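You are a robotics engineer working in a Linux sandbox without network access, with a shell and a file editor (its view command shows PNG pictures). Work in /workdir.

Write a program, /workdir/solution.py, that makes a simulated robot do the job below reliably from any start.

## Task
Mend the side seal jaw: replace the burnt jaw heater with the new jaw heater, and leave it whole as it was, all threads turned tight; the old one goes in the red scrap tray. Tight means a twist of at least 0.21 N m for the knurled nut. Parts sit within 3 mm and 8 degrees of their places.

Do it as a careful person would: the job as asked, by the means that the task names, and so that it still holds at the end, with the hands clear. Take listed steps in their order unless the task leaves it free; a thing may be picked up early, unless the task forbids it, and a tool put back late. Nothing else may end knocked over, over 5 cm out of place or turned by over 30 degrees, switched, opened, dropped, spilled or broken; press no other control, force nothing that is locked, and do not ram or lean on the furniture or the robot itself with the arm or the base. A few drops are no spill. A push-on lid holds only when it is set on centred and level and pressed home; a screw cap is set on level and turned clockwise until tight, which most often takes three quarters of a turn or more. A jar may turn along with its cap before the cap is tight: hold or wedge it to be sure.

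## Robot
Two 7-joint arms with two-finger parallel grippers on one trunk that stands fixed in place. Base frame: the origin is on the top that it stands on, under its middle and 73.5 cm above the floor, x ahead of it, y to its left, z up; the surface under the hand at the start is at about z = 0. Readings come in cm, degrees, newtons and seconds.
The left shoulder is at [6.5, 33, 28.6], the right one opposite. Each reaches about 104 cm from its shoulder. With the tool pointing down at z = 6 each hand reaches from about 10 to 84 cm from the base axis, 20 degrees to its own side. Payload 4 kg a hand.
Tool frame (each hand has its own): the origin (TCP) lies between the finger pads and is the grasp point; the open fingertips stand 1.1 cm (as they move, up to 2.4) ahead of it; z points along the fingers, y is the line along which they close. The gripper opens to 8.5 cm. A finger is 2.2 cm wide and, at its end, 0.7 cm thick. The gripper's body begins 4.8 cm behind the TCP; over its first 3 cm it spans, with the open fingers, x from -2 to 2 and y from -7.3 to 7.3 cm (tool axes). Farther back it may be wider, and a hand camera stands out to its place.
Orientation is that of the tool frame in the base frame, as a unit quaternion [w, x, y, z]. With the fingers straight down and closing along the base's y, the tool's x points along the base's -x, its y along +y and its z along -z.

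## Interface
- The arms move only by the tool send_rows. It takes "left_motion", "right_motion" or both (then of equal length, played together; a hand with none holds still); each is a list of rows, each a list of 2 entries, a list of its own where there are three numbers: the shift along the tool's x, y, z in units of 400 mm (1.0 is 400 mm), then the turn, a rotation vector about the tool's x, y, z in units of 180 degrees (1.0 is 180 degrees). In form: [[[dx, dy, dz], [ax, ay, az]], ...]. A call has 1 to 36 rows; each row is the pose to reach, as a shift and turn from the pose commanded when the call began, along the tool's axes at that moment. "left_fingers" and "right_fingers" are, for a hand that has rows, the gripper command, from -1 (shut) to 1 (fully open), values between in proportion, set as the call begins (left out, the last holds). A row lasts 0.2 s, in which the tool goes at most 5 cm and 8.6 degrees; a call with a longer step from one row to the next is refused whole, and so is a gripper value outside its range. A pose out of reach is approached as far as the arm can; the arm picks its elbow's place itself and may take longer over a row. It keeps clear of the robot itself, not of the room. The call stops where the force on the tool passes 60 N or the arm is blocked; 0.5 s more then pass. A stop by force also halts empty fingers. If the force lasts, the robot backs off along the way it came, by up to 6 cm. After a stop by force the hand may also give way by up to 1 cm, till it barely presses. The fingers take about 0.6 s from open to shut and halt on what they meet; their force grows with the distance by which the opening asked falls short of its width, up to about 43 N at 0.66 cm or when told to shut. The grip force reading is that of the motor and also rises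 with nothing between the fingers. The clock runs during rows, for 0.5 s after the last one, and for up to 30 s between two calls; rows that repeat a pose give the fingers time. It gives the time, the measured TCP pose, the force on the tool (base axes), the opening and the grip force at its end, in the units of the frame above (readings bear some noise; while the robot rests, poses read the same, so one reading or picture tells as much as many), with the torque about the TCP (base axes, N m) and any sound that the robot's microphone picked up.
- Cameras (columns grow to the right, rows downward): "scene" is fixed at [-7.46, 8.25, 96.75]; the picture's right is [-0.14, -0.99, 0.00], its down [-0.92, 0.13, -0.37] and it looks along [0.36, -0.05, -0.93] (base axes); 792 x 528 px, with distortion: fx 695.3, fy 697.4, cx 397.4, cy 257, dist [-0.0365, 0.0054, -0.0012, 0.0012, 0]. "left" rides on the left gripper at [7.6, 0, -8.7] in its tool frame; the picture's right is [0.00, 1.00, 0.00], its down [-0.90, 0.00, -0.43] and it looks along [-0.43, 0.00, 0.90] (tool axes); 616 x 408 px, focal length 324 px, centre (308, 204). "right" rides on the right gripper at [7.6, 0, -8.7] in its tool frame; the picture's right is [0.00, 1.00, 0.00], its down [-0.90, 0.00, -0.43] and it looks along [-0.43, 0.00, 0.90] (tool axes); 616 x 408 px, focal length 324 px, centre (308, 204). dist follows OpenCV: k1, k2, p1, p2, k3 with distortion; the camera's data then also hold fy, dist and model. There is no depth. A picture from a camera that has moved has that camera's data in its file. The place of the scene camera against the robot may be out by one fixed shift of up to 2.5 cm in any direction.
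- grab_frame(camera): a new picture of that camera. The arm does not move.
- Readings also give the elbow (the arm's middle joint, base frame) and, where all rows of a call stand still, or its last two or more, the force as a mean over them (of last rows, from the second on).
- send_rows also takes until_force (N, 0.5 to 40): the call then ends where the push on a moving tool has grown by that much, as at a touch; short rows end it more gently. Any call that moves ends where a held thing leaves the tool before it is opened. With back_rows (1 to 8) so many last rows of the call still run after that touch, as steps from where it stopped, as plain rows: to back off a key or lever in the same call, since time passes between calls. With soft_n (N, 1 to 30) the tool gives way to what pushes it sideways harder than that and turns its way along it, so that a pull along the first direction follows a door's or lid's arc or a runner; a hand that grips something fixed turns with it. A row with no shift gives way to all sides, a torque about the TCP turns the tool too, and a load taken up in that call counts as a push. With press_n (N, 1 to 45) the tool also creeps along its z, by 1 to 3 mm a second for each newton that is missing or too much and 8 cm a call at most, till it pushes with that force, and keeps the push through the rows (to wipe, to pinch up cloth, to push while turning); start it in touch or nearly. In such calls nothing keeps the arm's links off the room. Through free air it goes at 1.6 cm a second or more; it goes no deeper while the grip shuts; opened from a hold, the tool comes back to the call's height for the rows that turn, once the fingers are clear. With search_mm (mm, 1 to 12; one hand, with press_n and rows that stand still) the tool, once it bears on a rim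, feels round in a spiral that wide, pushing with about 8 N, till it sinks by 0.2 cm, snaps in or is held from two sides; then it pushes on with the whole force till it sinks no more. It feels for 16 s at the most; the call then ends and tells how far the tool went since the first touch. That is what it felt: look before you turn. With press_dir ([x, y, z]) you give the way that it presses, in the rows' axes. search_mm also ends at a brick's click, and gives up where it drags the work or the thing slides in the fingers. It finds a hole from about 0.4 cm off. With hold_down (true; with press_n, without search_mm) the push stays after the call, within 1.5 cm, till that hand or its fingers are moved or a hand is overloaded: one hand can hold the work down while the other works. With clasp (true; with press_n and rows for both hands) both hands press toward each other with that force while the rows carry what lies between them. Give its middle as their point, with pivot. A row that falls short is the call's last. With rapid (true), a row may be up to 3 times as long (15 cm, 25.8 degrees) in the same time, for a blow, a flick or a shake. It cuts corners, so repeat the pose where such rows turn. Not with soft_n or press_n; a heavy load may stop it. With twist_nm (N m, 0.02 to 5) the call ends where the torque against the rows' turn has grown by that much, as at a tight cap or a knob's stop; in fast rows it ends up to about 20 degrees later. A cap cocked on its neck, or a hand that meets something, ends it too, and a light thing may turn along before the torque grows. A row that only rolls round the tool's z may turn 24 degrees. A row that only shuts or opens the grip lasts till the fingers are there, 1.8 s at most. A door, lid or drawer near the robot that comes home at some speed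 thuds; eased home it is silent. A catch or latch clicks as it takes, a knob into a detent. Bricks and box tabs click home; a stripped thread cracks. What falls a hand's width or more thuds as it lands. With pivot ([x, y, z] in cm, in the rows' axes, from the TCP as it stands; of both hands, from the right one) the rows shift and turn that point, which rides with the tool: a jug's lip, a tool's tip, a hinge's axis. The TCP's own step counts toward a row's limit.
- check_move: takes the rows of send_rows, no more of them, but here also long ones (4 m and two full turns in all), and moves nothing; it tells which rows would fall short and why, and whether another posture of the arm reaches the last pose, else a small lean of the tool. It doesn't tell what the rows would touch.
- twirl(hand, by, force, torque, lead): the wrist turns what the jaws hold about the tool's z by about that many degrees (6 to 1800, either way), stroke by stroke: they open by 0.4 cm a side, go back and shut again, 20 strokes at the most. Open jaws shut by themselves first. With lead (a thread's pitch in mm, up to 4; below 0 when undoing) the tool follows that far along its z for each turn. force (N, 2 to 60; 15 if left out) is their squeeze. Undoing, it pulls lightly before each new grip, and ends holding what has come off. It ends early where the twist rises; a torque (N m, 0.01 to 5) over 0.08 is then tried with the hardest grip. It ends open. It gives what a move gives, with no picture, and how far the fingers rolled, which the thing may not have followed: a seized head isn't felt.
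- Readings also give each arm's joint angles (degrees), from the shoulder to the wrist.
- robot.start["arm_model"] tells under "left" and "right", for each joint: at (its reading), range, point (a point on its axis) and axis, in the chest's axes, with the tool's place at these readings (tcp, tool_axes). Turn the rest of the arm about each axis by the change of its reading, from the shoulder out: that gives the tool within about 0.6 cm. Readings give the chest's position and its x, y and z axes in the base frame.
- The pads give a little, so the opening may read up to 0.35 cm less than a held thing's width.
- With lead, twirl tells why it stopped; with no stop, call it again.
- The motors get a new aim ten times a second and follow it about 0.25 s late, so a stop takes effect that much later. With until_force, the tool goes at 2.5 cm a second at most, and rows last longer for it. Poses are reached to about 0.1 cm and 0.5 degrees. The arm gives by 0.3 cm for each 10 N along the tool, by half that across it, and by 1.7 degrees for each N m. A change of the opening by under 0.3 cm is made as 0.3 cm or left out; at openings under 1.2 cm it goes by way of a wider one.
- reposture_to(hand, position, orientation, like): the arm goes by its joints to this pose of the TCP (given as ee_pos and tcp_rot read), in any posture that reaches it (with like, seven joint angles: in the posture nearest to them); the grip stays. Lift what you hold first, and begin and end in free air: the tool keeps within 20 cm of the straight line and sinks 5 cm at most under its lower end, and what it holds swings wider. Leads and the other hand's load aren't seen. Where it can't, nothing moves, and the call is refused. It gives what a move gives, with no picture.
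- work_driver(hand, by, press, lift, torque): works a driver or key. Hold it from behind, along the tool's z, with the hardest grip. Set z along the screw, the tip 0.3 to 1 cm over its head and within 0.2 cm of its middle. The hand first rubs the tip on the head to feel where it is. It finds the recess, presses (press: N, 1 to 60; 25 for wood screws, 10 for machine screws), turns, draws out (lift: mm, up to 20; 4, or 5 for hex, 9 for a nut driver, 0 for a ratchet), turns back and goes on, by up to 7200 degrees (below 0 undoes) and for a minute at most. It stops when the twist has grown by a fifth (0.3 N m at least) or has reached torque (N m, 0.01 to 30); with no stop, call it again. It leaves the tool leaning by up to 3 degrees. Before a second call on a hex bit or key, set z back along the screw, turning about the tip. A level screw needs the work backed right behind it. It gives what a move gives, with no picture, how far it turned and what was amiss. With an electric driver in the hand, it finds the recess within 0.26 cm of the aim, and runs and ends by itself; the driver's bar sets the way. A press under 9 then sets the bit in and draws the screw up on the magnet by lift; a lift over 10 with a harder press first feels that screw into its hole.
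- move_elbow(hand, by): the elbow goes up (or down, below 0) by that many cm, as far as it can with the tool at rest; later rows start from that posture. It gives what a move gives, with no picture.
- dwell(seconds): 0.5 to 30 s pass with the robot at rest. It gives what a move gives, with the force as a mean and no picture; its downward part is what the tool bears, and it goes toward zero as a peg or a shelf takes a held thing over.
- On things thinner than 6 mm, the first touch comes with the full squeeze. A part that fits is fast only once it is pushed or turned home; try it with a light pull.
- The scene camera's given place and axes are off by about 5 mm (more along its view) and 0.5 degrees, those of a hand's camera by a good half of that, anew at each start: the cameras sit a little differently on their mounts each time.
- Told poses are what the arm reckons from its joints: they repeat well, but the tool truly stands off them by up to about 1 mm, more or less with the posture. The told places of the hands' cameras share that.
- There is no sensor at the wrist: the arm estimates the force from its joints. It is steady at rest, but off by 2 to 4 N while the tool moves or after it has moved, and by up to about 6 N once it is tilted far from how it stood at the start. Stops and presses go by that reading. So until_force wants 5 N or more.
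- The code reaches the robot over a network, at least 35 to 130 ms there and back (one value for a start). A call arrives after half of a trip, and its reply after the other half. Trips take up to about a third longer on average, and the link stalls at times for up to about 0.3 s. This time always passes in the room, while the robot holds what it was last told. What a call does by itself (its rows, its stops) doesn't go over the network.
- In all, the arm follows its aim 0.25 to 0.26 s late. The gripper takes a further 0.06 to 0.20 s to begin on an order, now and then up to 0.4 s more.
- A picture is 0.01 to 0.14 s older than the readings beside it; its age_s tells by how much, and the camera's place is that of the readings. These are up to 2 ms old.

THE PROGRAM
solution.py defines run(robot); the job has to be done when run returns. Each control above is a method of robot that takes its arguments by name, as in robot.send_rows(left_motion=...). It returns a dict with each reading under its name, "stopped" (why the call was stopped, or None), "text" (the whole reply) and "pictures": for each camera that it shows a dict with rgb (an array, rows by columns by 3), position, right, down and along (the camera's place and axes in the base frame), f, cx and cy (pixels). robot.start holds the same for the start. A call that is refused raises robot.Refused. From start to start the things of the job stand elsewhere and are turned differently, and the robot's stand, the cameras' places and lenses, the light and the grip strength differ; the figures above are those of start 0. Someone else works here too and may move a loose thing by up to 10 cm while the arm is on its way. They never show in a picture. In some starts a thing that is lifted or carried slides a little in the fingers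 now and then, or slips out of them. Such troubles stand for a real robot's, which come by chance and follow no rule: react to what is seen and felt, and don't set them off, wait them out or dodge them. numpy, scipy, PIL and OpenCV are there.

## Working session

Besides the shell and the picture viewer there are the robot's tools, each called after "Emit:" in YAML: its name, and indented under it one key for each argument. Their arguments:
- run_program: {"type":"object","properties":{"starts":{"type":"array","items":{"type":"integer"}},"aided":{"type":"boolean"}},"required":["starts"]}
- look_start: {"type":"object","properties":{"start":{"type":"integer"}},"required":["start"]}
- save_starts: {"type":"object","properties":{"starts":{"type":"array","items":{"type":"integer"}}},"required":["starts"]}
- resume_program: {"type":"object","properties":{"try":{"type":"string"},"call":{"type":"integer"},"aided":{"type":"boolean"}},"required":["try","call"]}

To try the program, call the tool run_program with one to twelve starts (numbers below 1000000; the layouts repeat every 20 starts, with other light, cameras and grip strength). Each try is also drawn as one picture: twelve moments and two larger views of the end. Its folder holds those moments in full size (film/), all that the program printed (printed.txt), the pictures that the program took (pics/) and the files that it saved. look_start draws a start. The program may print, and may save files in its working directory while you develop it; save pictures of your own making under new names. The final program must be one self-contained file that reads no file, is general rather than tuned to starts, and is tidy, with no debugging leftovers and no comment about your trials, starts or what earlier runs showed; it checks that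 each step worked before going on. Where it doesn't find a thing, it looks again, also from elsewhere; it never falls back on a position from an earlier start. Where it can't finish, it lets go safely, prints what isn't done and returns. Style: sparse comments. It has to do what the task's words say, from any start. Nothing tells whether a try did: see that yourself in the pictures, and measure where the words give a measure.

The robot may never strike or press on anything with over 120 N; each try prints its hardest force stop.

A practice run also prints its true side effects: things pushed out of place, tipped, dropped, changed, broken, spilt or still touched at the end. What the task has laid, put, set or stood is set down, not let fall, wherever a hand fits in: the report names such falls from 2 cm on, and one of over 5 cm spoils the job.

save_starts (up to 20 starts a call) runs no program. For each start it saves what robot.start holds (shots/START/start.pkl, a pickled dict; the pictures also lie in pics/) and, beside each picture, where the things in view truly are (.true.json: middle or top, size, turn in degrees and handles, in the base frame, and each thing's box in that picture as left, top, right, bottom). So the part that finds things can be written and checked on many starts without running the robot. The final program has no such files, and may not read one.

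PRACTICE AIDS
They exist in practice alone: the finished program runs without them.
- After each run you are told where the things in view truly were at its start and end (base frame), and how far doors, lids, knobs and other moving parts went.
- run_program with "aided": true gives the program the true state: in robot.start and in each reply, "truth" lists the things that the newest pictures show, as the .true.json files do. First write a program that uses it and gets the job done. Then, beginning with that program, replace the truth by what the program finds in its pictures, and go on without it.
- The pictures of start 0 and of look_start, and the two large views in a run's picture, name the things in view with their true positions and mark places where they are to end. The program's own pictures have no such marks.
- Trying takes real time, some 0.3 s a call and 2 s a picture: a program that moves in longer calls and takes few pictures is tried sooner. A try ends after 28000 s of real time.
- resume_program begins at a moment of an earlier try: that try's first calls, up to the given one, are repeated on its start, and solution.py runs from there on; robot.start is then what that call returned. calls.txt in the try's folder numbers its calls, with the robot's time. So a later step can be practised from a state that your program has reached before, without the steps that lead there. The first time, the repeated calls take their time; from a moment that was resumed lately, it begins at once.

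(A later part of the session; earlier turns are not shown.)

```bash
cd /workdir && ls && wc -l src/*.py && ls runs | tail -8 && ls runs/020_start18 && cat runs/020_start18/log.txt | head -120
```

```text
build.py
dev
old
pics
runs
shots
solution.py
src
start0
  105 src/a_geometry.py
  134 src/b_shapes.py
  224 src/c_vision.py
  142 src/d_robot.py
  140 src/e_world.py
  495 src/f_job.py
  263 src/g_mend.py
   85 src/z_debug.py
 1588 total
019_start14
019_start15
019_start16
019_start17
019_start18
019_start3
019_start6
020_start18
calls.txt
film
film.png
log.txt
pics
printed.txt
solution.py
state_231.pkl
state_317.pkl
state_383.pkl
views.json
STEP fit the heat guard call 231 t 484.5
  232 t486.8 send_rows l n8 [30.53, 42.78, 14.48] yp[-182.0, 0.0] g5.47 F[0.9, 0.1, 1.3] J[-20, 10, 3, 132, -2, 39, 26]   
  233 t487.7 send_rows l n2 [30.63, 42.7, 12.2] yp[-182.0, 0.0] g5.47 F[0.4, 0.3, 2.3] J[-19, 13, 3, 134, -1, 33, 25]   
  234 t487.7 grab_frame l n [30.63, 42.7, 12.2] yp[-182.0, 0.0] g5.47 F[0.4, 0.3, 2.3] J[-19, 13, 3, 134, -1, 33, 25]   view 0
sight heat guard [30.59, 42.62, 2.1] u [-0.04, -1.0, -0.0] score 0.86 sup 0.94 err [-0.01, -0.08, -0.0] tilt 90 dyaw -0.6
  235 t489.6 send_rows l n4 [31.38, 42.57, 7.36] yp[-183.0, 0.0] g5.0 F[-0.1, 0.6, 1.0] J[-19, 22, 2, 137, -2, 21, 25]   
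  236 t491.8 send_rows l n8 [31.33, 42.63, 3.92] yp[-183.0, 0.0] g5.0 F[1.4, 0.3, 2.6] J[-20, 29, 1, 139, -2, 13, 26] until_force   
  237 t491.8 grab_frame l n [31.33, 42.63, 3.92] yp[-183.0, 0.0] g5.0 F[1.4, 0.3, 2.6] J[-20, 29, 1, 139, -2, 13, 26]   view 1
shows heat guard 0.81 heat guard [30.63, 42.64, 2.1] u [-0.04, -1.0, -0.0] score 0.79 sup 0.81 err [0.03, -0.06, -0.0] tilt 90 dyaw -0.6
  238 t493.2 send_rows l n1 [31.3, 42.6, 3.96] yp[-183.0, -0.0] g2.76 F[1.6, -1.0, 2.8] J[-20, 28, 1, 139, -2, 12, 26]   
  239 t495.3 send_rows l n7 [31.27, 42.63, 11.5] yp[-183.0, -0.0] g2.76 F[0.7, 0.4, -0.7] J[-19, 14, 2, 134, -1, 31, 25]   
  240 t496.9 send_rows l n5 [32.38, 46.44, 7.4] yp[-153.0, -0.0] g2.76 F[0.3, -2.0, -1.1] J[-21, 24, 9, 133, -9, 24, 10]   
  241 t497.7 send_rows l n1 [32.48, 46.35, 6.96] yp[-153.0, -0.0] g2.76 F[0.4, -0.3, 0.9] J[-20, 24, 9, 133, -9, 22, 9]   
  242 t497.7 grab_frame l n [32.48, 46.35, 6.96] yp[-153.0, -0.0] g2.76 F[0.4, -0.3, 0.9] J[-20, 24, 9, 133, -9, 22, 9]   view 2
hold heat guard [31.88, 45.98, 5.12] u [0.46, -0.89, -0.0] score 0.79 sup 0.76 err [-0.02, -0.02, -0.08] tilt 91 dyaw 0.1
  243 t502.1 send_rows l n20 [32.43, 46.42, 3.94] yp[-153.0, -1.0] g2.76 F[0.6, -0.3, 2.0] J[-23, 30, 6, 135, -11, 16, 12] until_force stopped in row 18 (left hand): the force on the tool changed by as much as was asked; the commanded pose now lies on the row's line, as far along as t  
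  244 t503.1 send_rows l n1 [32.43, 46.42, 3.94] yp[-153.0, -1.0] g4.56 F[0.9, -0.3, 1.6] J[-23, 30, 6, 135, -11, 16, 12]   
  245 t504.2 send_rows l n2 [32.42, 46.43, 7.28] yp[-153.0, -1.0] g4.56 F[0.6, -0.5, -0.5] J[-21, 24, 8, 133, -9, 23, 10]   
  246 t507.8 send_rows l n15 [31.84, 46.11, 14.16] yp[-53.0, -0.0] g8.53 F[0.5, -0.4, -0.7] J[11, 16, 46, 129, -17, 41, -80]   
  247 t507.8 grab_frame l n [31.84, 46.11, 14.16] yp[-53.0, -0.0] g8.53 F[0.5, -0.4, -0.7] J[11, 16, 46, 129, -17, 41, -80]   view 3
  248 t511.4 send_rows l n15 [31.81, 46.11, 14.02] yp[-153.0, -0.0] g8.53 F[0.9, -0.3, -0.1] J[-9, 13, 22, 130, -8, 38, 10]   
  249 t511.4 grab_frame l n [31.81, 46.11, 14.02] yp[-153.0, -0.0] g8.53 F[0.9, -0.3, -0.1] J[-9, 13, 22, 130, -8, 38, 10]   view 4
  250 t515.1 send_rows l n15 [31.8, 46.1, 14.11] yp[-253.0, 0.0] g8.53 F[0.7, 0.2, 1.0] J[-26, 13, 1, 128, 0, 39, 100]   
  251 t515.1 grab_frame l n [31.8, 46.1, 14.11] yp[-253.0, 0.0] g8.53 F[0.7, 0.2, 1.0] J[-26, 13, 1, 128, 0, 39, 100]   view 5
examine heat guard [31.84, 46.01, 2.1] u [-0.45, 0.89, 0.0] score 0.91 sup 0.96 err [-0.06, -0.09, -0.0] tilt 90 dyaw -0.0
leaning heat guard [31.84, 46.01, 2.06] u [-0.45, 0.89, 0.0] score 0.90 sup 0.95 err [-0.06, -0.09, -0.04] tilt 90 dyaw 0.0
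seen 129 True heat guard [31.84, 46.01, 2.1] u [-0.45, 0.89, 0.0] score 0.91  err [-0.06, -0.09, -0.0] tilt 90 dyaw -0.0
  252 t519.6 send_rows l n5 [33.08, 46.75, 14.14] yp[-219.0, 12.0] g5.04 F[0.0, -1.3, 0.1] J[-7, 18, 13, 122, 8, 46, 52]   
  253 t521.6 send_rows l n7 [34.46, 47.31, 26.8] yp[-187.0, 23.0] g5.04 F[-0.5, 0.2, 0.3] J[-4, 20, 18, 96, 5, 86, 29]   
  254 t523.6 send_rows l n7 [35.74, 48.11, 18.85] yp[-153.0, 35.0] g5.04 F[0.0, 0.2, 3.2] J[-13, 38, 24, 88, -9, 91, 12]   
  255 t525.7 send_rows l n7 [35.68, 47.95, 6.81] yp[-153.0, 35.0] g5.04 F[0.5, 0.6, 4.2] J[-13, 49, 22, 94, -13, 75, 14]   
  256 t527.9 send_rows l n8 [35.67, 47.94, 3.29] yp[-153.0, 35.0] g5.04 F[0.2, 0.9, 4.1] J[-14, 53, 21, 94, -14, 71, 15] until_force   
  257 t527.9 grab_frame l n [35.67, 47.94, 3.29] yp[-153.0, 35.0] g5.04 F[0.2, 0.9, 4.1] J[-14, 53, 21, 94, -14, 71, 15]   view 6
shows heat guard 0.73 heat guard [31.83, 45.97, 2.1] u [-0.45, 0.89, -0.0] score 0.74 sup 0.73 err [-0.07, -0.13, -0.0] tilt 90 dyaw 0.0
  258 t529.8 send_rows l n1 [35.71, 47.92, 3.32] yp[-153.0, 35.0] g2.72 F[1.1, 0.2, 3.0] J[-14, 53, 21, 94, -14, 71, 15]   
  259 t531.6 send_rows l n4 [35.71, 47.97, 7.91] yp[-153.0, 35.0] g2.72 F[0.7, -0.1, -0.2] J[-13, 48, 22, 94, -13, 76, 14]   
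  260 t533.1 send_rows l n5 [38.36, 52.07, 12.1] yp[-171.0, 7.0] g2.72 F[0.0, -1.2, -1.4] J[-14, 28, 20, 110, -8, 50, 30]   
  261 t534.8 send_rows l n5 [41.04, 56.06, 14.31] yp[-190.0, -21.0] g2.72 F[-0.5, 0.5, -1.3] J[-54, 22, -10, 120, -29, 29, 79]   
  262 t536.3 send_rows l n5 [43.62, 60.26, 14.56] yp[-209.0, -50.0] g2.72 F[-0.1, -0.2, -1.3] J[-93, 46, -40, 110, -36, 39, 121]   
  263 t537.1 send_rows l n1 [44.15, 61.12, 14.26] yp[-214.0, -55.0] g2.72 F[0.2, -1.3, -1.5] J[-94, 52, -41, 104, -34, 45, 124]   
  264 t538.9 move_elbow l n [44.18, 61.1, 14.23] yp[-214.0, -55.0] g2.72 F[1.0, 0.3, -0.9] J[-77, 45, -13, 105, -55, 59, 142]   
  265 t539.8 send_rows l n1 [44.16, 61.11, 13.56] yp[-213.0, -55.0] g2.72 F[1.4, 0.3, -0.8] J[-77, 46, -14, 105, -55, 58, 142]   
  266 t539.8 grab_frame l n [44.16, 61.11, 13.56] yp[-213.0, -55.0] g2.72 F[1.4, 0.3, -0.8] J[-77, 46, -14, 105, -55, 58, 142]   view 7
hold heat guard [45.12, 60.3, 9.23] u [0.55, 0.84, -0.0] score 0.76 sup 0.69 err [0.02, -0.1, -0.07] tilt 91 dyaw 22.5
  267 t544.8 send_rows l n20 [44.21, 61.07, 10.52] yp[-213.0, -55.0] g2.76 F[1.3, 0.7, 1.0] J[-77, 50, -13, 105, -57, 56, 146] until_force stopped in row 18 (left hand): the force on the tool changed by as much as was asked; the commanded pose now lies on the row's line, as far along as t  
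  268 t546.0 send_rows l n1 [44.21, 61.07, 10.52] yp[-213.0, -55.0] g4.56 F[1.3, 0.6, 0.9] J[-77, 50, -13, 105, -57, 56, 146]   
  269 t547.1 send_rows l n3 [44.15, 61.12, 16.04] yp[-213.0, -55.0] g4.56 F[0.5, -0.1, -1.8] J[-77, 43, -13, 105, -55, 61, 140]   
  270 t548.7 send_rows l n5 [44.82, 60.72, 15.87] yp[-231.0, -25.0] g8.53 F[-0.2, -0.5, 1.0] J[-53, 34, -3, 94, -26, 60, 116]   
  271 t550.4 send_rows l n5 [45.36, 60.33, 18.24] yp[-246.0, -0.0] g8.53 F[-0.2, -0.4, -0.4] J[-32, 30, 4, 91, -3, 60, 103]   
  272 t551.2 send_rows l n1 [45.23, 60.32, 18.09] yp[-245.0, -0.0] g8.53 F[0.2, -0.7, 1.1] J[-32, 30, 5, 91, -3, 60, 102]   
  273 t551.2 grab_frame l n [45.23, 60.32, 18.09] yp[-245.0, -0.0] g8.53 F[0.2, -0.7, 1.1] J[-32, 30, 5, 91, -3, 60, 102]   view 8
  274 t554.9 send_rows l n15 [45.26, 60.4, 18.2] yp[-145.0, -0.0] g8.53 F[0.5, -0.1, 0.3] J[-16, 31, 30, 92, -18, 61, 16]   
  275 t554.9 grab_frame l n [45.26, 60.4, 18.2] yp[-145.0, -0.0] g8.53 F[0.5, -0.1, 0.3] J[-16, 31, 30, 92, -18, 61, 16]   view 9
  276 t558.5 send_rows l n15 [45.22, 60.42, 18.17] yp[-45.0, -0.0] g8.53 F[0.3, 0.2, 0.9] J[-1, 38, 56, 93, -33, 67, -70]   
  277 t558.5 grab_frame l n [45.22, 60.42, 18.17] yp[-45.0, -0.0] g8.53 F[0.3, 0.2, 0.9] J[-1, 38, 56, 93, -33, 67, -70]   view 10
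examine heat guard [45.16, 60.21, 6.19] u [0.57, 0.82, -0.0] score 0.76 sup 0.77 err [0.06, -0.09, -0.01] tilt 90 dyaw 42.4
leaning heat guard [45.15, 60.23, 6.18] u [0.57, 0.82, -0.0] score 0.76 sup 0.77 err [0.05, -0.07, -0.02] tilt 90 dyaw -73.4
seen 138 True heat guard [45.16, 60.21, 6.19] u [0.57, 0.82, -0.0] score 0.76  err [0.06, -0.09, -0.01] tilt 90 dyaw 42.4
  278 t563.2 send_rows l n5 [45.35, 60.62, 15.97] yp[-78.0, 15.0] g6.44 F[2.4, -0.8, 1.0] J[-20, 40, 40, 87, -36, 75, -33]   
  279 t564.7 send_rows l n5 [45.55, 60.85, 15.94] yp[-111.0, 29.0] g6.44 F[0.9, -1.0, 1.0] J[-30, 53, 30, 63, -30, 99, -10]   
  280 t565.7 send_rows l n2 [45.64, 60.86, 16.01] yp[-125.0, 35.0] g6.44 F[1.3, -0.1, 2.5] J[-31, 59, 27, 51, -26, 110, -3]   
  281 t567.3 send_rows l n5 [45.67, 60.86, 7.34] yp[-125.0, 35.0] g6.44 F[1.2, 0.9, 3.1] J[-31, 65, 25, 55, -26, 100, -2]   
  282 t569.2 send_rows l n7 [45.65, 60.89, 3.87] yp[-125.0, 35.0] g6.44 F[-0.1, 0.2, 3.3] J[-31, 68, 25, 55, -27, 97, -1] until_force   
  283 t569.2 grab_frame l n [45.65, 60.89, 3.87] yp[-125.0, 35.0] g6.44 F[-0.1, 0.2, 3.3] J[-31, 68, 25, 55, -27, 97, -1]   view 11
shows heat guard 0.93 heat guard [45.08, 60.17, 6.19] u [0.56, 0.83, -0.0] score 0.81 sup 0.93 err [-0.02, -0.13, -0.01] tilt 90 dyaw 42.8
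  284 t571.2 send_rows l n1 [45.64, 60.89, 3.87] yp[-125.0, 35.0] g4.2 F[0.0, 0.5, 3.0] J[-31, 68, 25, 55, -27, 97, -1]   
  285 t572.8 send_rows l n4 [45.68, 60.9, 7.6] yp[-125.0, 35.0] g4.2 F[0.3, 0.0, 0.0] J[-31, 64, 25, 55, -26, 100, -2]   
  286 t574.4 send_rows l n5 [44.18, 63.63, 8.04] yp[-98.0, 8.0] g4.2 F[1.7, -2.2, -1.0] J[-22, 46, 36, 89, -34, 62, -13]   
  287 t576.0 send_rows l n5 [43.17, 66.33, 7.97] yp[-72.0, -18.0] g4.2 F[0.2, -0.9, -0.2] J[2, 50, 54, 102, -33, 42, -46]   
  288 t578.4 move_elbow l n [43.16, 66.35, 7.97] yp[-72.0, -18.0] g4.2 F[-0.9, -1.3, -0.2] J[-18, 40, 20, 101, 8, 37, -82]   
  289 t579.9 send_rows l n5 [41.72, 69.08, 11.84] yp[-45.0, -44.0] g4.2 F[0.6, -0.5, -0.4] J[-1, 55, 40, 85, 12, 61, -112]   
  290 t580.9 send_rows l n2 [41.24, 70.28, 11.82] yp[-35.0, -55.0] g4.2 F[0.1, -1.0, 1.3] J[-2, 66, 43, 71, 11, 77, -118]   
  291 t582.8 move_elbow l n [41.25, 70.27, 11.8] yp[-35.0, -55.0] g4.2 F[-0.7, -0.2, 1.0] J[-17, 60, 11, 70, 36, 84, -135]   
  292 t584.1 send_rows l n4 [41.21, 70.21, 5.34] yp[-35.0, -55.0] g4.2 F[-1.0, -0.1, 1.0] J[-16, 66, 12, 70, 34, 80, -138]   
  293 t584.1 grab_frame l n [41.21, 70.21, 5.34] yp[-35.0, -55.0] g4.2 F[-1.0, -0.1, 1.0] J[-16, 66, 12, 70, 34, 80, -138]   view 12
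hold heat guard [43.16, 68.9, 4.43] u [-0.0, -0.0, 1.0] score 0.96 sup 0.95 err [0.06, 0.0, 0.03] tilt 1 dyaw 0.3
  294 t588.5 send_rows l n20 [41.26, 70.3, 2.36] yp[-35.0, -54.0] g4.2 F[-1.2, -0.4, 3.1] J[-17, 69, 11, 69, 35, 78, -140] until_force stopped in row 18 (left hand): the force on the tool changed by as much as was asked; the commanded pose now lies on the row's line, as far along as t  
  295 t589.6 send_rows l n1 [41.2, 70.19, 2.33] yp[-35.0, -55.0] g6.03 F[-1.6, 0.7, 2.5] J[-17, 70, 11, 69, 35, 78, -140]   
  296 t590.6 send_rows l n2 [41.18, 70.13, 6.41] yp[-35.0, -55.0] g6.03 F[-1.0, 0.0, 0.8] J[-16, 65, 12, 70, 35, 80, -138]   
  297 t592.3 send_rows l n5 [42.41, 69.4, 9.27] yp[-35.0, -21.0] g8.53 F[0.4, -0.3, 1.0] J[-34, 45, -1, 84, 23, 60, -125]   
  298 t593.7 send_rows l n4 [43.13, 68.87, 13.42] yp[-36.0, 0.0] g8.53 F[-0.2, 0.4, -1.3] J[-52, 38, -12, 86, 9, 57, -107]   
  299 t593.7 grab_frame l n [43.13, 68.87, 13.42] yp[-36.0, 0.0] g8.53 F[-0.2, 0.4, -1.3] J[-52, 38, -12, 86, 9, 57, -107]   view 13
  300 t597.4 send_rows l n15 [43.11, 68.84, 13.37] yp[-136.0, -0.0] g8.53 F[-0.6, 0.0, 0.0] J[-66, 44, -38, 86, 30, 61, -23]   
  301 t597.4 grab_frame l n [43.11, 68.84, 13.37] yp[-136.0, -0.0] g8.53 F[-0.6, 0.0, 0.0] J[-66, 44, -38, 86, 30, 61, -23]   view 14
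  302 t601.1 send_rows l n15 [43.09, 68.87, 13.43] yp[-236.0, -0.0] g8.53 F[0.0, -0.4, 0.9] J[-76, 53, -62, 85, 48, 71, 63]   
  303 t601.1 grab_frame l n [43.09, 68.87, 13.43] yp[-236.0, -0.0] g8.53 F[0.0, -0.4, 0.9] J[-76, 53, -62, 85, 48, 71, 63]   view 15
examine heat guard [43.12, 68.84, 1.41] u [0.01, 0.0, 1.0] score 0.88 sup 0.95 err [0.02, -0.06, 0.01] tilt 0 dyaw -0.1
leaning heat guard [43.13, 68.85, 1.41] u [-0.0, -0.01, 1.0] score 0.88 sup 0.96 err [0.03, -0.05, 0.01] tilt 0 dyaw -0.1
seen 137 True heat guard [43.12, 68.84, 1.41] u [0.01, 0.0, 1.0] score 0.88  err [0.02, -0.06, 0.01] tilt 0 dyaw -0.1
  304 t605.7 send_rows l n4 [43.1, 68.77, 6.68] yp[-215.0, 0.0] g6.44 F[-0.5, 0.0, 1.6] J[-73, 56, -54, 89, 50, 61, 41]   
  305 t608.0 send_rows l n8 [43.17, 68.8, 3.11] yp[-215.0, -0.0] g6.44 F[0.4, -1.4, 1.9] J[-72, 59, -51, 90, 52, 57, 40] until_force   
  306 t608.0 grab_frame l n [43.17, 68.8, 3.11] yp[-215.0, -0.0] g6.44 F[0.4, -1.4, 1.9] J[-72, 59, -51, 90, 52, 57, 40]   view 16
shows heat guard 0.77 heat guard [43.11, 68.86, 1.41] u [0.01, 0.0, 1.0] score 0.80 sup 0.77 err [0.01, -0.04, 0.01] tilt 0 dyaw -0.1
  307 t609.9 send_rows l n1 [43.16, 68.83, 3.16] yp[-215.0, 0.0] g4.2 F[0.3, -1.6, 1.9] J[-72, 59, -51, 90, 52, 57, 40]   
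  308 t611.1 send_rows l n3 [43.15, 68.83, 6.68] yp[-215.0, 0.0] g4.2 F[-0.1, 0.9, -2.1] J[-72, 56, -53, 89, 49, 61, 42]   
  309 t615.3 send_rows l n18 [30.52, 29.81, 19.47] yp[-228.0, -0.0] g4.2 F[1.1, 0.9, -1.2] J[-67, 18, -88, 128, 23, 54, 13]   
  310 t616.3 send_rows l n2 [30.56, 29.81, 16.98] yp[-228.0, -0.0] g4.2 F[0.7, -0.6, 1.1] J[-59, 20, -80, 131, 26, 49, 9]   
  311 t616.3 grab_frame l n [30.56, 29.81, 16.98] yp[-228.0, -0.0] g4.2 F[0.7, -0.6, 1.1] J[-59, 20, -80, 131, 26, 49, 9]   view 17
hold heat guard [30.45, 29.85, 15.21] u [-0.0, 0.0, 1.0] score 0.77 sup 0.91 err [-0.05, -0.05, -0.09] tilt 0 dyaw -0.5
sight jaw [30.52, 29.9, 0.0] u [-0.0, -0.0, 1.0] score 0.73 sup 0.88 err [-0.08, -0.1, 0.0] tilt 0 dyaw -0.5
  312 t617.3 send_rows l n1 [30.57, 29.87, 16.04] yp[-227.0, -0.0] g4.2 F[0.6, -0.2, 0.2] J[-56, 20, -77, 132, 28, 47, 8]   
  313 t621.2 send_rows l n18 [30.57, 29.9, 13.29] yp[-227.0, 0.0] g4.2 F[1.0, 0.2, 2.9] J[-47, 23, -68, 134, 33, 42, 2] until_force stopped in row 17 (left hand): the force on the tool changed by as much as was asked; the commanded pose now lies on the row's line, as far along as t  
  314 t621.2 grab_frame l n [30.57, 29.9, 13.29] yp[-227.0, 0.0] g4.2 F[1.0, 0.2, 2.9] J[-47, 23, -68, 134, 33, 42, 2]   view 18
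hold heat guard [30.47, 29.91, 11.49] u [0.0, -0.0, 1.0] score 0.66 sup 0.90 err [-0.03, 0.01, -0.11] tilt 0 dyaw -0.4
insert False True -0.01 heat guard [30.52, 29.95, 11.49] u [0.0, -0.0, 1.0] score 0.00  err [0.02, 0.05, -0.11] tilt 0 dyaw -0.4
  315 t622.7 send_rows l n1 [30.57, 29.9, 13.28] yp[-227.0, 0.0] g6.03 F[0.7, 0.1, 2.7] J[-47, 23, -68, 134, 33, 42, 2]   
  316 t624.5 send_rows l n5 [30.54, 29.9, 20.02] yp[-227.0, -0.0] g5.52 F[0.4, -0.8, -0.4] J[-69, 16, -88, 127, 20, 54, 16]   
  317 t624.5 grab_frame l n [30.54, 29.9, 20.02] yp[-227.0, -0.0] g5.52 F[0.4, -0.8, -0.4] J[-69, 16, -88, 127, 20, 54, 16]   view 19
sight jaw [30.52, 29.89, 0.0] u [-0.0, -0.0, 1.0] score 0.84 sup 0.90 err [-0.08, -0.11, 0.0] tilt 0 dyaw -0.5
heights [(0.91, np.float64(11.48)), (0.9, np.float64(11.47)), (0.9, np.float64(11.47))] jaw [30.52, 29.89, 0.0] u [-0.0, -0.0, 1.0] score 0.00  err [-0.08, -0.11, 0.0] tilt 0 dyaw -0.5
height -0.02 jaw [30.52, 29.89, 0.0] u [-0.0, -0.0, 1.0] score 0.00  err [-0.08, -0.11, 0.0] tilt 0 dyaw -0.5
STEP fit the first nut call 317 t 624.5
  318 t627.3 send_rows l n10 [35.3, 39.63, 13.17] yp[-167.0, 0.0] g5.52 F[-0.1, -0.6, 0.6] J[-52, 23, -50, 126, 26, 41, -29]   
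  319 t628.5 send_rows l n2 [35.17, 39.66, 9.59] yp[-167.0, 0.0] g5.52 F[0.2, -0.7, 1.3] J[-45, 27, -43, 129, 33, 35, -35]   
  320 t628.5 grab_frame l n [35.17, 39.66, 9.59] yp[-167.0, 0.0] g5.52 F[0.2, -0.7, 1.3] J[-45, 27, -43, 129, 33, 35, -35]   view 20
sight first nut [34.6, 38.83, 0.81] u [0.0, 0.0, 1.0] score 0.49 sup 0.58 err [0.0, -0.07, 0.01] tilt 0
  321 t629.7 send_rows l n2 [35.18, 39.74, 12.36] yp[-167.0, -0.0] g5.52 F[0.9, -1.2, -0.4] J[-50, 24, -47, 127, 28, 40, -30]   
  322 t633.4 send_rows l n15 [34.62, 38.82, 15.98] yp[-269.0, -0.0] g8.53 F[0.7, -0.3, 0.5] J[-69, 36, -83, 125, 43, 59, 50]   
  323 t634.4 send_rows l n2 [34.56, 38.77, 12.79] yp[-268.0, 0.0] g8.53 F[-0.2, -0.8, 1.6] J[-64, 38, -76, 128, 48, 54, 46]   
  324 t634.4 grab_frame l n [34.56, 38.77, 12.79] yp[-268.0, 0.0] g8.53 F[-0.2, -0.8, 1.6] J[-64, 38, -76, 128, 48, 54, 46]   view 21
```

```bash
cd /workdir && cat src/a_geometry.py src/b_shapes.py src/c_vision.py
```

```text
"""Replaces the burnt heater of the side seal jaw.

Everything is found by fitting models of the parts to the hand cameras' pictures. Lengths are in cm, angles in degrees.
"""
import contextlib
import copy
import functools
import itertools

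import cv2
import numpy as np
from scipy.ndimage import maximum_filter1d
from scipy.spatial.transform import Rotation as Rot

UP = np.array([0., 0., 1.])
STILL = [[0., 0., 0.], [0., 0., 0.]]


class Failed(Exception):
    """A step did not work; the step above it may try again."""


class GiveUp(Exception):
    """The job cannot be finished."""


# ---------------------------------------------------------------- geometry

def wrap(deg, period=360.):
    return (deg + period / 2) % period - period / 2


def ramp(x, a, b):
    return np.clip((x - a) / (b - a), 0, 1)


def turn(axis, deg):
    return Rot.from_euler(axis, deg, degrees=True).as_matrix()


def heading(deg):
    return np.array([np.cos(np.radians(deg)), np.sin(np.radians(deg)), 0.])


def bearing(v):
    return float(np.degrees(np.arctan2(v[1], v[0])))


def at_height(p, z):
    return np.array([p[0], p[1], z], float)


def apart(a, b):
    """Distance in plan."""
    return np.linalg.norm((np.asarray(a) - b)[..., :2], axis=-1)


def kept_off(p, centre, radius):
    return p + heading(bearing(p - centre)) * max(0, radius - apart(p, centre))


def disc(centre, radius, step):
    k = np.arange(-radius, radius + step / 2, step)
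    grid = np.stack(np.meshgrid(k, k, [0.]), -1).reshape(-1, 3)
    return at_height(centre, 0) + grid[apart(grid, 0) <= radius]


class Pose:
    def __init__(self, p=(0, 0, 0), R=np.eye(3)):
        self.p, self.R = np.array(p, float), np.array(R, float)

    def __mul__(self, other):
        return Pose(self.p + self.R @ other.p, self.R @ other.R)

    def inverse(self):
        return Pose(-self.R.T @ self.p, self.R.T)

    def apply(self, points):
        return points @ self.R.T + self.p

    def nudged(self, d):
        """Shifted and turned (in radians) along its own axes."""
        return self * Pose(d[:3], Rot.from_rotvec(d[3:]).as_matrix())

    def raised(self, z):
        return Pose(self.p + z * UP, self.R)

    def angle_to(self, other):
        return float(np.degrees(Rot.from_matrix(self.R.T @ other.R).magnitude()))


def flat(p, yaw):
    return Pose(p, turn('z', yaw))


def down(p, yaw, pitch=0.):
    """A tool pose: fingers down, camera looking toward yaw; a positive pitch swings the fingers that way."""
    return Pose(p, turn('z', yaw) @ turn('y', 180 - pitch))


def yaw_pitch(tool):
    yaw = bearing(tool.R[:, 1]) - 90
    return yaw, float(np.degrees(np.arctan2(tool.R[:, 2] @ heading(yaw), -tool.R[2, 2])))


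# ---------------------------------------------------------------- shapes: lists of upright convex prisms (outline, bottom, top, tint)

def block(length, width, z0, z1, tint=None, x=0., y=0.):
    return [(np.array([[1, 1], [-1, 1], [-1, -1], [1, -1]]) * [length / 2, width / 2] + [x, y], z0, z1, tint)]


def rod(diameter, z0, z1, tint=None, x=0.):
    a = np.linspace(0, 2 * np.pi, 28, endpoint=False)
    return [(np.stack([np.cos(a), np.sin(a)], 1) * diameter / 2 + [x, 0], z0, z1, tint)]


def rounded(length, width, z0, z1, tint, radius):
    a = np.radians([90 * k + d for k in range(4) for d in (0, 30, 60, 90)])
    centres = np.repeat(block(length - 2 * radius, width - 2 * radius, z0, z1)[0][0], 4, axis=0)
    return [(centres + radius * np.stack([np.cos(a), np.sin(a)], 1), z0, z1, tint)]


def holes(diameter, z0, z1, xs=(0,)):
    """The two mouths of holes that run from z0 up to z1."""
    return [prism for x in xs for prism in rod(diameter, z1, z1 + 0.005, 'hole', x) + rod(diameter, z0, z0 - 0.005, 'hole', x)]


def moved(shape, x, z):
    return [(outline + [x, 0], z0 + z, z1 + z, tint) for outline, z0, z1, tint in shape]


def corners(prism):
    outline, z0, z1, _ = prism
    return np.vstack([np.c_[outline, np.full(len(outline), z)] for z in (z0, z1)])


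def heater_shape(shaft, head):
    return rod(1.2, -4.3, 1.8, shaft) + rod(1.59, 1.8, 3.64, head) + rod(0.39, 3.64, 4.33, shaft)


STUD, BORE, SOCKETS = 4.59, 2.1, (-6.75, 2.25, 6.75)
NUT = rod(2.7, -0.37, 0.8, 'steel') + rod(1.62, -0.8, -0.37, 'steel') + holes(0.66, -0.8, 0.8)
BAR = block(11.36, 2.8, -0.8, 0.8, 'brown') + holes(0.73, -0.8, 0.8, (STUD, -STUD)) + holes(0.84, -0.8, 0.8, (BORE, -BORE))
GUARD = (block(12.4, 4.2, 1.14, 1.4, 'yellow') + holes(0.8, 1.14, 1.4, (STUD, -STUD))
         + block(12.4, 0.26, -1.4, 1.14, 'yellow', y=1.97) + block(12.4, 0.26, -1.4, 1.14, 'yellow', y=-1.97))
JAW = (block(15.86, 9.8, 0, 1.2, 'white') + block(11.2, 3.55, 1.2, 9, 'yellow') + rod(1.17, 9, 10.88, 'green')
       + [prism for x in (STUD, -STUD) for prism in rod(1.37, 9, 10.95, 'steel', x) + rod(0.54, 10.95, 14.3, 'steel', x)])
JAW_SOLID = block(16, 10, 0, 1.4) + JAW[1:]
HOLDER = block(18, 5, 0, 3.3, 'white') + holes(1.35, 0, 3.3, SOCKETS) + holes(0.75, 0, 3.3, (-2.25,))
TRAY = rounded(18.1, 12.6, 4.6, 5, 'red', 1.8) + rounded(16.2, 10.7, 5, 5.005, 'hole', 1) + rounded(17, 11.5, 0, 4.6, 'red', 1.3)
TRAY_WALLS = block(17, 11.5, 0, 0.4) + [prism for s in (1, -1) for thick, top in ((1.5, 3), (0.9, 5)) for prism in
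                                        block(18.1, thick, 0, top, y=s * (12.6 - thick) / 2) + block(thick, 12.6, 0, top, x=s * (18.1 - thick) / 2)]


def finger_reach(gap):
    return float(np.interp(gap, [2.8, 4.2, 6.4, 8.5], [2.38, 2.22, 1.8, 1.1]))


def hand_outline(gap):
    """What the hand covers in its own camera's picture."""
    tip, shape = finger_reach(gap), block(4, 15, -7, -5.3)
    for s in (1, -1):
        shape += block(2.3, 1.4, -6, tip + 0.1, y=s * (gap / 2 + 0.65)) + block(3, 2, -6, tip - 3.3, y=s * (gap / 2 + 1.1))
        shape += block(2.6, 6, -6, tip - 4, y=s * (gap / 2 + 3.3))
    return shape


def hand_points(gap):
    """Points all over the fingers, the gripper, its camera and the wrist, in the tool frame."""
    tip, side = finger_reach(gap), gap / 2
    boxes = [(-1.1, 1.1, side, side + 0.75, tip - 3.7, tip), (-1.1, 1.1, -side - 0.75, -side, tip - 3.7, tip),
             (-1.8, 1.8, -side - 3, side + 3, -4.8, tip - 3.7), (-2, 2, -7.3, 7.3, -10, -4.8),
             (4, 10.2, -2.6, 2.6, -12.5, -7.4), (-4, 4, -4, 4, -15, -7.8), (-4.7, 4.7, -4.7, 4.7, -34, -15)]
    grids = [np.meshgrid(*[np.linspace(a, b, int((b - a) / 2) + 2) for a, b in np.reshape(box, (3, 2))]) for box in boxes]
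    return np.vstack([np.stack(grid, -1).reshape(-1, 3) for grid in grids])


class Model:
    """Points along the edges of a shape, each with the two faces that meet there."""

    def __init__(self, shape):
        self.shape, self.planes, rows = shape, [], []
        for index, (outline, z0, z1, tint) in enumerate(shape):
            feet = np.c_[outline, np.zeros(len(outline))]
            sides = np.roll(feet, -1, 0) - feet
            normals = np.cross(sides, UP) / np.linalg.norm(sides, axis=1)[:, None]
            if tint != 'hole':
                self.planes.append((np.vstack([normals, UP, -UP]), np.r_[(normals * feet).sum(1), z1, -z0]))
            for k, (foot, side, normal) in enumerate(zip(feet, sides, normals)):
                if tint == 'hole':
                    edges = [(foot + z1 * UP, side, *[np.sign(z1 - z0) * UP] * 2)]
                else:
                    edges = [(foot + z1 * UP, side, normal, UP), (foot + z0 * UP, side, normal, -UP),
                             (foot + z0 * UP, (z1 - z0) * UP, normal, normals[k - 1])]
                for start, span, a, b in edges:
                    length = np.linalg.norm(span)
                    n = int(length / 0.3 + 0.987)
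                    along = (np.arange(n)[:, None] + 0.5) / n
                    rows.append(np.c_[start + along * span, np.tile(np.r_[span / length, a, b, length / n, index], (n, 1))])
        rows = np.vstack(rows)
        p, a, b = rows[:, :3], rows[:, 6:9] * 0.02, rows[:, 9:12] * 0.02
        flush = (self.contains(p + a - b) | self.contains(p - a + b)) & ~self.contains(p + a + b) & ((a * b).sum(1) < 1e-4)
        rows = rows[~flush]
        self.points, self.tangents, self.faces = rows[:, :3], rows[:, 3:6], (rows[:, 6:9], rows[:, 9:12])
        self.length, self.owner = rows[:, 12], rows[:, 13].astype(int)
        self.tints = np.array([prism[3] for prism in shape])[self.owner]
        self.crease = ((self.faces[0] * self.faces[1]).sum(1) < 0.7) | (self.tints == 'hole')

    def prisms(self, tint):
        return [prism for prism in self.shape if prism[3] == tint]

    def contains(self, points):
        return np.any([(points @ normals.T < offsets).all(1) for normals, offsets in self.planes], 0)

    def hides(self, points, eye):
        """Which of the points the shape hides from the eye; all in the shape's own frame."""
        hidden, rays = np.zeros(len(points), bool), eye - points
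        for normals, offsets in self.planes:
            inside, rate = offsets - 0.03 - points @ normals.T, rays @ normals.T
            t = inside / np.where(np.abs(rate) < 1e-9, 1e-9, rate)
            hidden |= np.where(rate < 0, t, 0).max(1) < np.where(rate < 0, 1, t).min(1)
        return hidden

    def in_sight(self, eye):
        a, b = (((eye - self.points) * face).sum(1) > 0 for face in self.faces)
        index = np.flatnonzero((a ^ b) | (a & b & self.crease))
        return index[~self.hides(self.points[index], eye)]

    def probes(self, eye, depth, count=120):
        """Pairs of points just inside and outside the edges that may form the outline, and their tints."""
        index = np.union1d(self.in_sight(eye), np.flatnonzero(self.crease))
        index = index[self.tints[index] != 'hole']
        length = np.cumsum(self.length[index])
        index = index[np.searchsorted(length, (np.arange(count) + 0.5) / count * length[-1])]
        out = self.faces[0][index] + self.faces[1][index]
        out *= depth / np.linalg.norm(out, axis=1)[:, None]
        return self.points[index] - out, self.points[index] + out, self.tints[index]


# ---------------------------------------------------------------- vision

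ON_TABLE = (1, 1, 0.001, 0.01, 0.01, 5)
ANYHOW = (1, 1, 0.7, 6, 6, 6)
SLIDING = (0.1, 0.05, 0.5, 0.01, 0.01, 0.01)
SWINGING = (0.4, 0.05, 0.5, 0.01, 5, 0.01)


def sample(image, uv, border=0.):
    if uv.shape[1] > 30000:
        return np.hstack([sample(image, part, border) for part in np.array_split(uv, 2, axis=1)])
    return cv2.remap(image, uv.astype(np.float32), None, cv2.INTER_LINEAR, borderMode=cv2.BORDER_CONSTANT, borderValue=border)


def grown(mask, by):
    return cv2.dilate(mask, cv2.getStructuringElement(cv2.MORPH_ELLIPSE, (2 * by + 1, 2 * by + 1)))


class View:
    """A picture from a hand camera, sorted into colours, with the hand masked out."""

    def __init__(self, picture, tool, gap, mount):
        rgb = np.ascontiguousarray(picture['rgb'])
        self.f, self.centre = picture['f'], np.array([picture['cx'], picture['cy']]) - 0.5
        if picture.get('dist') is not None:
            ideal = np.array([[self.f, 0, self.centre[0]], [0, self.f, self.centre[1]], [0, 0, 1]])
            real = ideal.copy()
            real[1, 1] = picture.get('fy', self.f)
            rgb = cv2.undistort(rgb, real, np.array(picture['dist']), None, ideal)
        self.rgb = cv2.GaussianBlur(rgb.astype(np.float32), (0, 0), 0.8)
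        self.slopes = [cv2.Sobel(self.rgb, -1, dx, 1 - dx, scale=1 / 8) for dx in (1, 0)]
        self.told = Pose(picture['position'], np.array([picture[k] for k in ('right', 'down', 'along')]).T)
        self.camera = self.told * mount
        self.clear = 1 - self.outline(hand_outline(gap), tool)
        self.blockers, self.explained = [], np.zeros_like(self.clear)
        self.sort_colours()

    def sort_colours(self):
        r, g, b = np.moveaxis(self.rgb, 2, 0)
        self.light = light = r + g + b + 20
        red, blue = (r - g) / light, (b - g) / light
        bluish = (blue - red > 0.04) & (blue > 0.015) & (self.clear > 0)
        usual = [np.median(c[bluish]) for c in (blue - red, blue, light)] if bluish.any() else (0.1, 0.06, 400)
        table = ramp(np.minimum((blue - red) / usual[0], blue / usual[1]), 0.3, 0.6)
        around = cv2.blur(light * table, (41, 41)) / (cv2.blur(table, (41, 41)) + 1e-3)
        self.thing = thing = 1 - table * ramp(np.abs(np.log((np.abs(around) + 30) / (light + 30))), 0.4, 0.2)
        tints = dict(yellow=ramp(-blue - 0.5 * red, 0, 0.05) * ramp(red, -0.08, -0.03), red=ramp(red, 0.12, 0.22),
                     brown=ramp(red + 0.6 * blue, 0.02, 0.05) * ramp(red, 0.3, 0.2), green=ramp(-red, 0.08, 0.15) * thing)
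        tints['steel'] = thing * (1 - np.max(list(tints.values()), 0))
        tints['white'] = tints['steel'] * ramp(light / usual[2], 0.8, 1.2)
        tints['dark'] = thing * ramp(light / usual[2], 0.8, 0.5) * (1 - tints['red'])
        self.tints = tints

    def shade(self, tint):
        return (self.thing * (1 + self.tints[tint]) / 2).astype(np.float32)

    def despite(self, known):
        """A copy in which known things (model, solid, pose) hide what is behind them, and their edges and colours count for nothing."""
        view, expected = copy.copy(self), np.zeros_like(self.thing)
        view.blockers, view.explained = [(solid, pose.inverse()) for _, solid, pose in known], np.zeros_like(self.clear)
        for model, _, pose in known:
            index = model.in_sight(pose.inverse().apply(self.camera.p))
            half = model.tangents[index] * model.length[index, None] / 2
            ends = np.stack([self.pixels(pose.apply(model.points[index] + s * half)) for s in (1, -1)], 1)
            cv2.polylines(view.explained, np.round(ends).astype(np.int32), False, 1, 3)
            for tint in set(model.tints) - {'hole'}:
                expected = np.maximum(expected, grown(self.outline(model.prisms(tint), pose), 2) * self.tints[tint])
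        busy = (np.linalg.norm(np.concatenate(self.slopes, 2), axis=2) > 7) & (grown(view.explained, 2) == 0)
        busy = cv2.morphologyEx(busy.astype(np.uint8), cv2.MORPH_CLOSE, np.ones((17, 17), np.uint8))
        view.thing = self.thing * (1 - np.maximum(expected, view.explained) * (1 - busy))
        return view

    def hidden(self, points):
        return np.any([np.zeros(len(points), bool)] + [solid.hides(back.apply(points), back.apply(self.camera.p)) for solid, back in self.blockers], 0)

    def pixels(self, points):
        q = self.camera.inverse().apply(points)
        return q[..., :2] / np.maximum(q[..., 2:], 0.5) * self.f + self.centre

    def outline(self, shape, pose):
        mask = np.zeros(self.rgb.shape[:2], np.uint8)
        for prism in shape:
            cv2.fillConvexPoly(mask, cv2.convexHull(np.round(self.pixels(pose.apply(corners(prism)))).astype(np.int32)), 1)
        return mask

    def hide(self, shape, pose):
        self.clear &= 1 - grown(self.outline(shape, pose), 2)

    def edges(self, model, pose, reach):
        """For each edge point in sight: its offset in pixels to the best edge near it, and how that offset changes with the pose."""
        index = model.in_sight(pose.inverse().apply(self.camera.p))
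        seen_from = self.camera.inverse() * pose
        q = seen_from.apply(model.points[index])
        uv = q[:, :2] / np.maximum(q[:, 2:], 0.5) * self.f + self.centre
        h, w = self.clear.shape
        ok = (q[:, 2] > 2) & (np.abs(uv - [w / 2, h / 2]) < [w / 2 - 4, h / 2 - 4]).all(1)
        pixel = tuple(np.round(uv[ok, ::-1]).astype(int).T)
        ok[ok] = (self.clear[pixel] > self.explained[pixel]) & ~self.hidden(pose.apply(model.points[index[ok]]))
        index, q, uv = index[ok], q[ok], uv[ok]
        if len(index) == 0:
            return None
        t = model.tangents[index] @ seen_from.R.T
        t = t[:, :2] - q[:, :2] / q[:, 2:] * t[:, 2:]
        size = np.linalg.norm(t, axis=1)
        t /= size[:, None] + 1e-9
        n = t[:, ::-1] * [1, -1]
        steps = np.arange(-reach - 1, reach + 1.1, 0.5)
        gx, gy = (sample(g, uv[:, None] + steps[:, None] * n[:, None]) for g in self.slopes)
        across, along = (np.linalg.norm(gx * d[:, None, None, 0] + gy * d[:, None, None, 1], axis=2) for d in (n, t))
        middle = across[:, 1:-1]
        peak = (middle >= across[:, :-2]) & (middle > across[:, 2:]) & (middle > 2 * along[:, 1:-1]) & (middle > 4)
        worth = peak * np.minimum(middle, 25) ** 0.5 * np.exp(-0.7 * (steps[1:-1] / reach) ** 2)
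        k, rows = worth.argmax(1) + 1, np.arange(len(index))
        a, b, c = (across[rows, k + j] for j in (-1, 0, 1))
        offset = np.where(worth.max(1) > 0, steps[k] + 0.25 * (a - c) / np.minimum(a - 2 * b + c, -1e-6), 99.)
        pull = np.c_[n, -(n * q[:, :2]).sum(1) / q[:, 2]] * self.f / q[:, 2:]
        local = pull @ seen_from.R
        weight = np.minimum(model.length[index] * size * self.f / q[:, 2], 6) / 6
        return dict(index=index, offset=offset, weight=weight, trust=weight * np.minimum(b / 15, 1),
                    uv=uv,  #dbg
                    change=np.c_[local, np.cross(model.points[index], local), -pull, -np.cross(q, pull)])

    def evidence(self, model, pose, owners=None):
        """How much of the model's edges is in sight, and the share of that with an edge on it in the picture."""
        found = self.edges(model, pose, 1.5)
        if found is None:
            return 0., 0.
        weight = found['weight'] if owners is None else found['weight'] * np.isin(model.owner[found['index']], owners)
        return weight.sum(), float((weight * (np.abs(found['offset']) < 1.2)).sum() / (weight.sum() + 2))

    def support(self, model, pose, owners=None):
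        return self.evidence(model, pose, owners)[1]

    def contrast(self, model, pose):
        """How much better the model's colours fit inside its silhouette than around it."""
        whole = self.outline(model.shape, pose)
        seen, ring = (whole & self.clear) > 0, (grown(whole, 4) > grown(whole, 1)) & (self.clear > 0)
        inside, around = np.zeros(seen.sum()), np.zeros(ring.sum())
        for tint in set(model.tints) - {'hole'}:
            part, shade = self.outline(model.prisms(tint), pose), self.shade(tint)
            inside = np.maximum(inside, part[seen] * shade[seen])
            around = np.maximum(around, grown(part, 4)[ring] * shade[ring])
        return float(inside.sum() / (len(inside) + 10) - around.sum() / (len(around) + 10))


def sweep(model, rest, views, places, yaws, step, count=3):
    """The poses, among the rest pose at all places and yaws, whose outline best fits the colours."""
    inner, outer, tints = model.probes(rest.inverse().apply(100 * UP), min(0.9 * step + 0.1, 0.6))
    scores = np.zeros((len(yaws), len(places)))
    for view in views if len(places) else ():
        seen = np.flatnonzero(sample(view.thing * view.clear, view.pixels(places + rest.p)[None])[0] > 0.4)
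        seen = seen[~view.hidden(places[seen] + rest.p)]
        for tint in set(tints) if len(seen) else ():
            image = np.where(view.clear, view.shade(tint), np.float32('nan'))
            for row, yaw in zip(scores, yaws):
                pose = flat([0, 0, 0], yaw) * rest
                a, b = (sample(image, view.pixels(places[seen, None] + pose.apply(p[tints == tint])), np.nan) for p in (inner, outer))
                row[seen] += np.nansum(a - b, axis=1)
    found = []
    while len(found) < count and scores.max(initial=0) > 3:
        j, k = np.unravel_index(scores.argmax(), scores.shape)
        found.append(flat(places[k], yaws[j]) * rest)
        scores[np.ix_(np.abs(wrap(yaws - yaws[j])) < 45, apart(places, places[k]) < 4 * step)] = 0
    return found


def fit(model, pose, views, freedom, reaches=(10, 6, 4, 2, 2), axes=np.eye(3), mount_freedom=(1e-5,) * 6):
    """Moves the pose, and perhaps the camera on its mount, till the model's edges lie on those in the pictures.

    A freedom gives the expected spread of the shifts along and the turns about the axes.
    """
    spread = np.r_[freedom, mount_freedom] * np.tile([1, 1, 1, np.pi / 180, np.pi / 180, np.pi / 180], 2)
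    basis = np.eye(12)
    basis[:3, :3] = basis[3:6, 3:6] = axes.T @ pose.R
    prior = basis.T @ np.diag(spread ** -2) @ basis
    total, start, cameras = np.zeros(12), pose, [view.camera for view in views]
    for reach in reaches:
        found = [e for e in (view.edges(model, pose, reach) for view in views) if e]
        if not found:
            break
        J, offset, trust = (np.concatenate([e[key] for e in found]) for key in ('change', 'offset', 'trust'))
        step = np.zeros(12)
        for scale in (1.5, 1, 0.7, 0.5, 0.5):
            w = trust * np.maximum(1 - ((offset - J @ step) / (scale * reach + 0.3)) ** 2, 0) ** 2 * (offset < 90)
            step = np.linalg.solve(J.T @ (J * w[:, None]) + prior, J.T @ (w * offset) - prior @ total)
        total += step
        pose = start.nudged(total[:6])
        for view, camera in zip(views, cameras):
            view.camera = camera.nudged(total[6:])
    return pose


def rating(model, pose, views):
    amounts, shares = np.array([view.evidence(model, pose) for view in views]).T
    contrasts = np.array([view.contrast(model, pose) if amount else 0 for view, amount in zip(views, amounts)])
    return float(amounts @ (0.65 * shares + 0.35 * contrasts) / (amounts.sum() + 1e-6))


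def best_fit(model, guesses, views, freedom, jump=0., **options):
    """The best of the fits from all guesses, tried again from a jump away; with its rating."""
    best = (None, -1.)
    for _ in range(3):
        before = best[1]
        for guess in guesses:
            pose = fit(model, guess, views, freedom, **options)
            best = max(best, (pose, rating(model, pose, views)), key=lambda found: found[1])
        if not jump or best[1] < max(before + 0.03, 0.2):
            break
        yaw = bearing(best[0].R[:, 0])
        guesses = [Pose(best[0].p + jump * heading(yaw + d), best[0].R) for d in (0, 90, 180, 270)]
    return best


def leaning_fit(model, pose, views):
    """The best fit at any lean, tried again and again from poses around the best so far."""
    best, rng = best_fit(model, [pose], views, ANYHOW), np.random.default_rng(0)
    for attempt in range(14):
        if best[1] > 0.72 and attempt > 1:
            break
        guesses = [best[0].nudged(rng.normal(size=6) * np.repeat([0.7, 0.35], 3) * spread) for spread in (0.4, 0.4, 0.7, 0.7, 1, 1)]
        best = max(best, best_fit(model, guesses, views, ANYHOW), key=lambda found: found[1])
    return best
```

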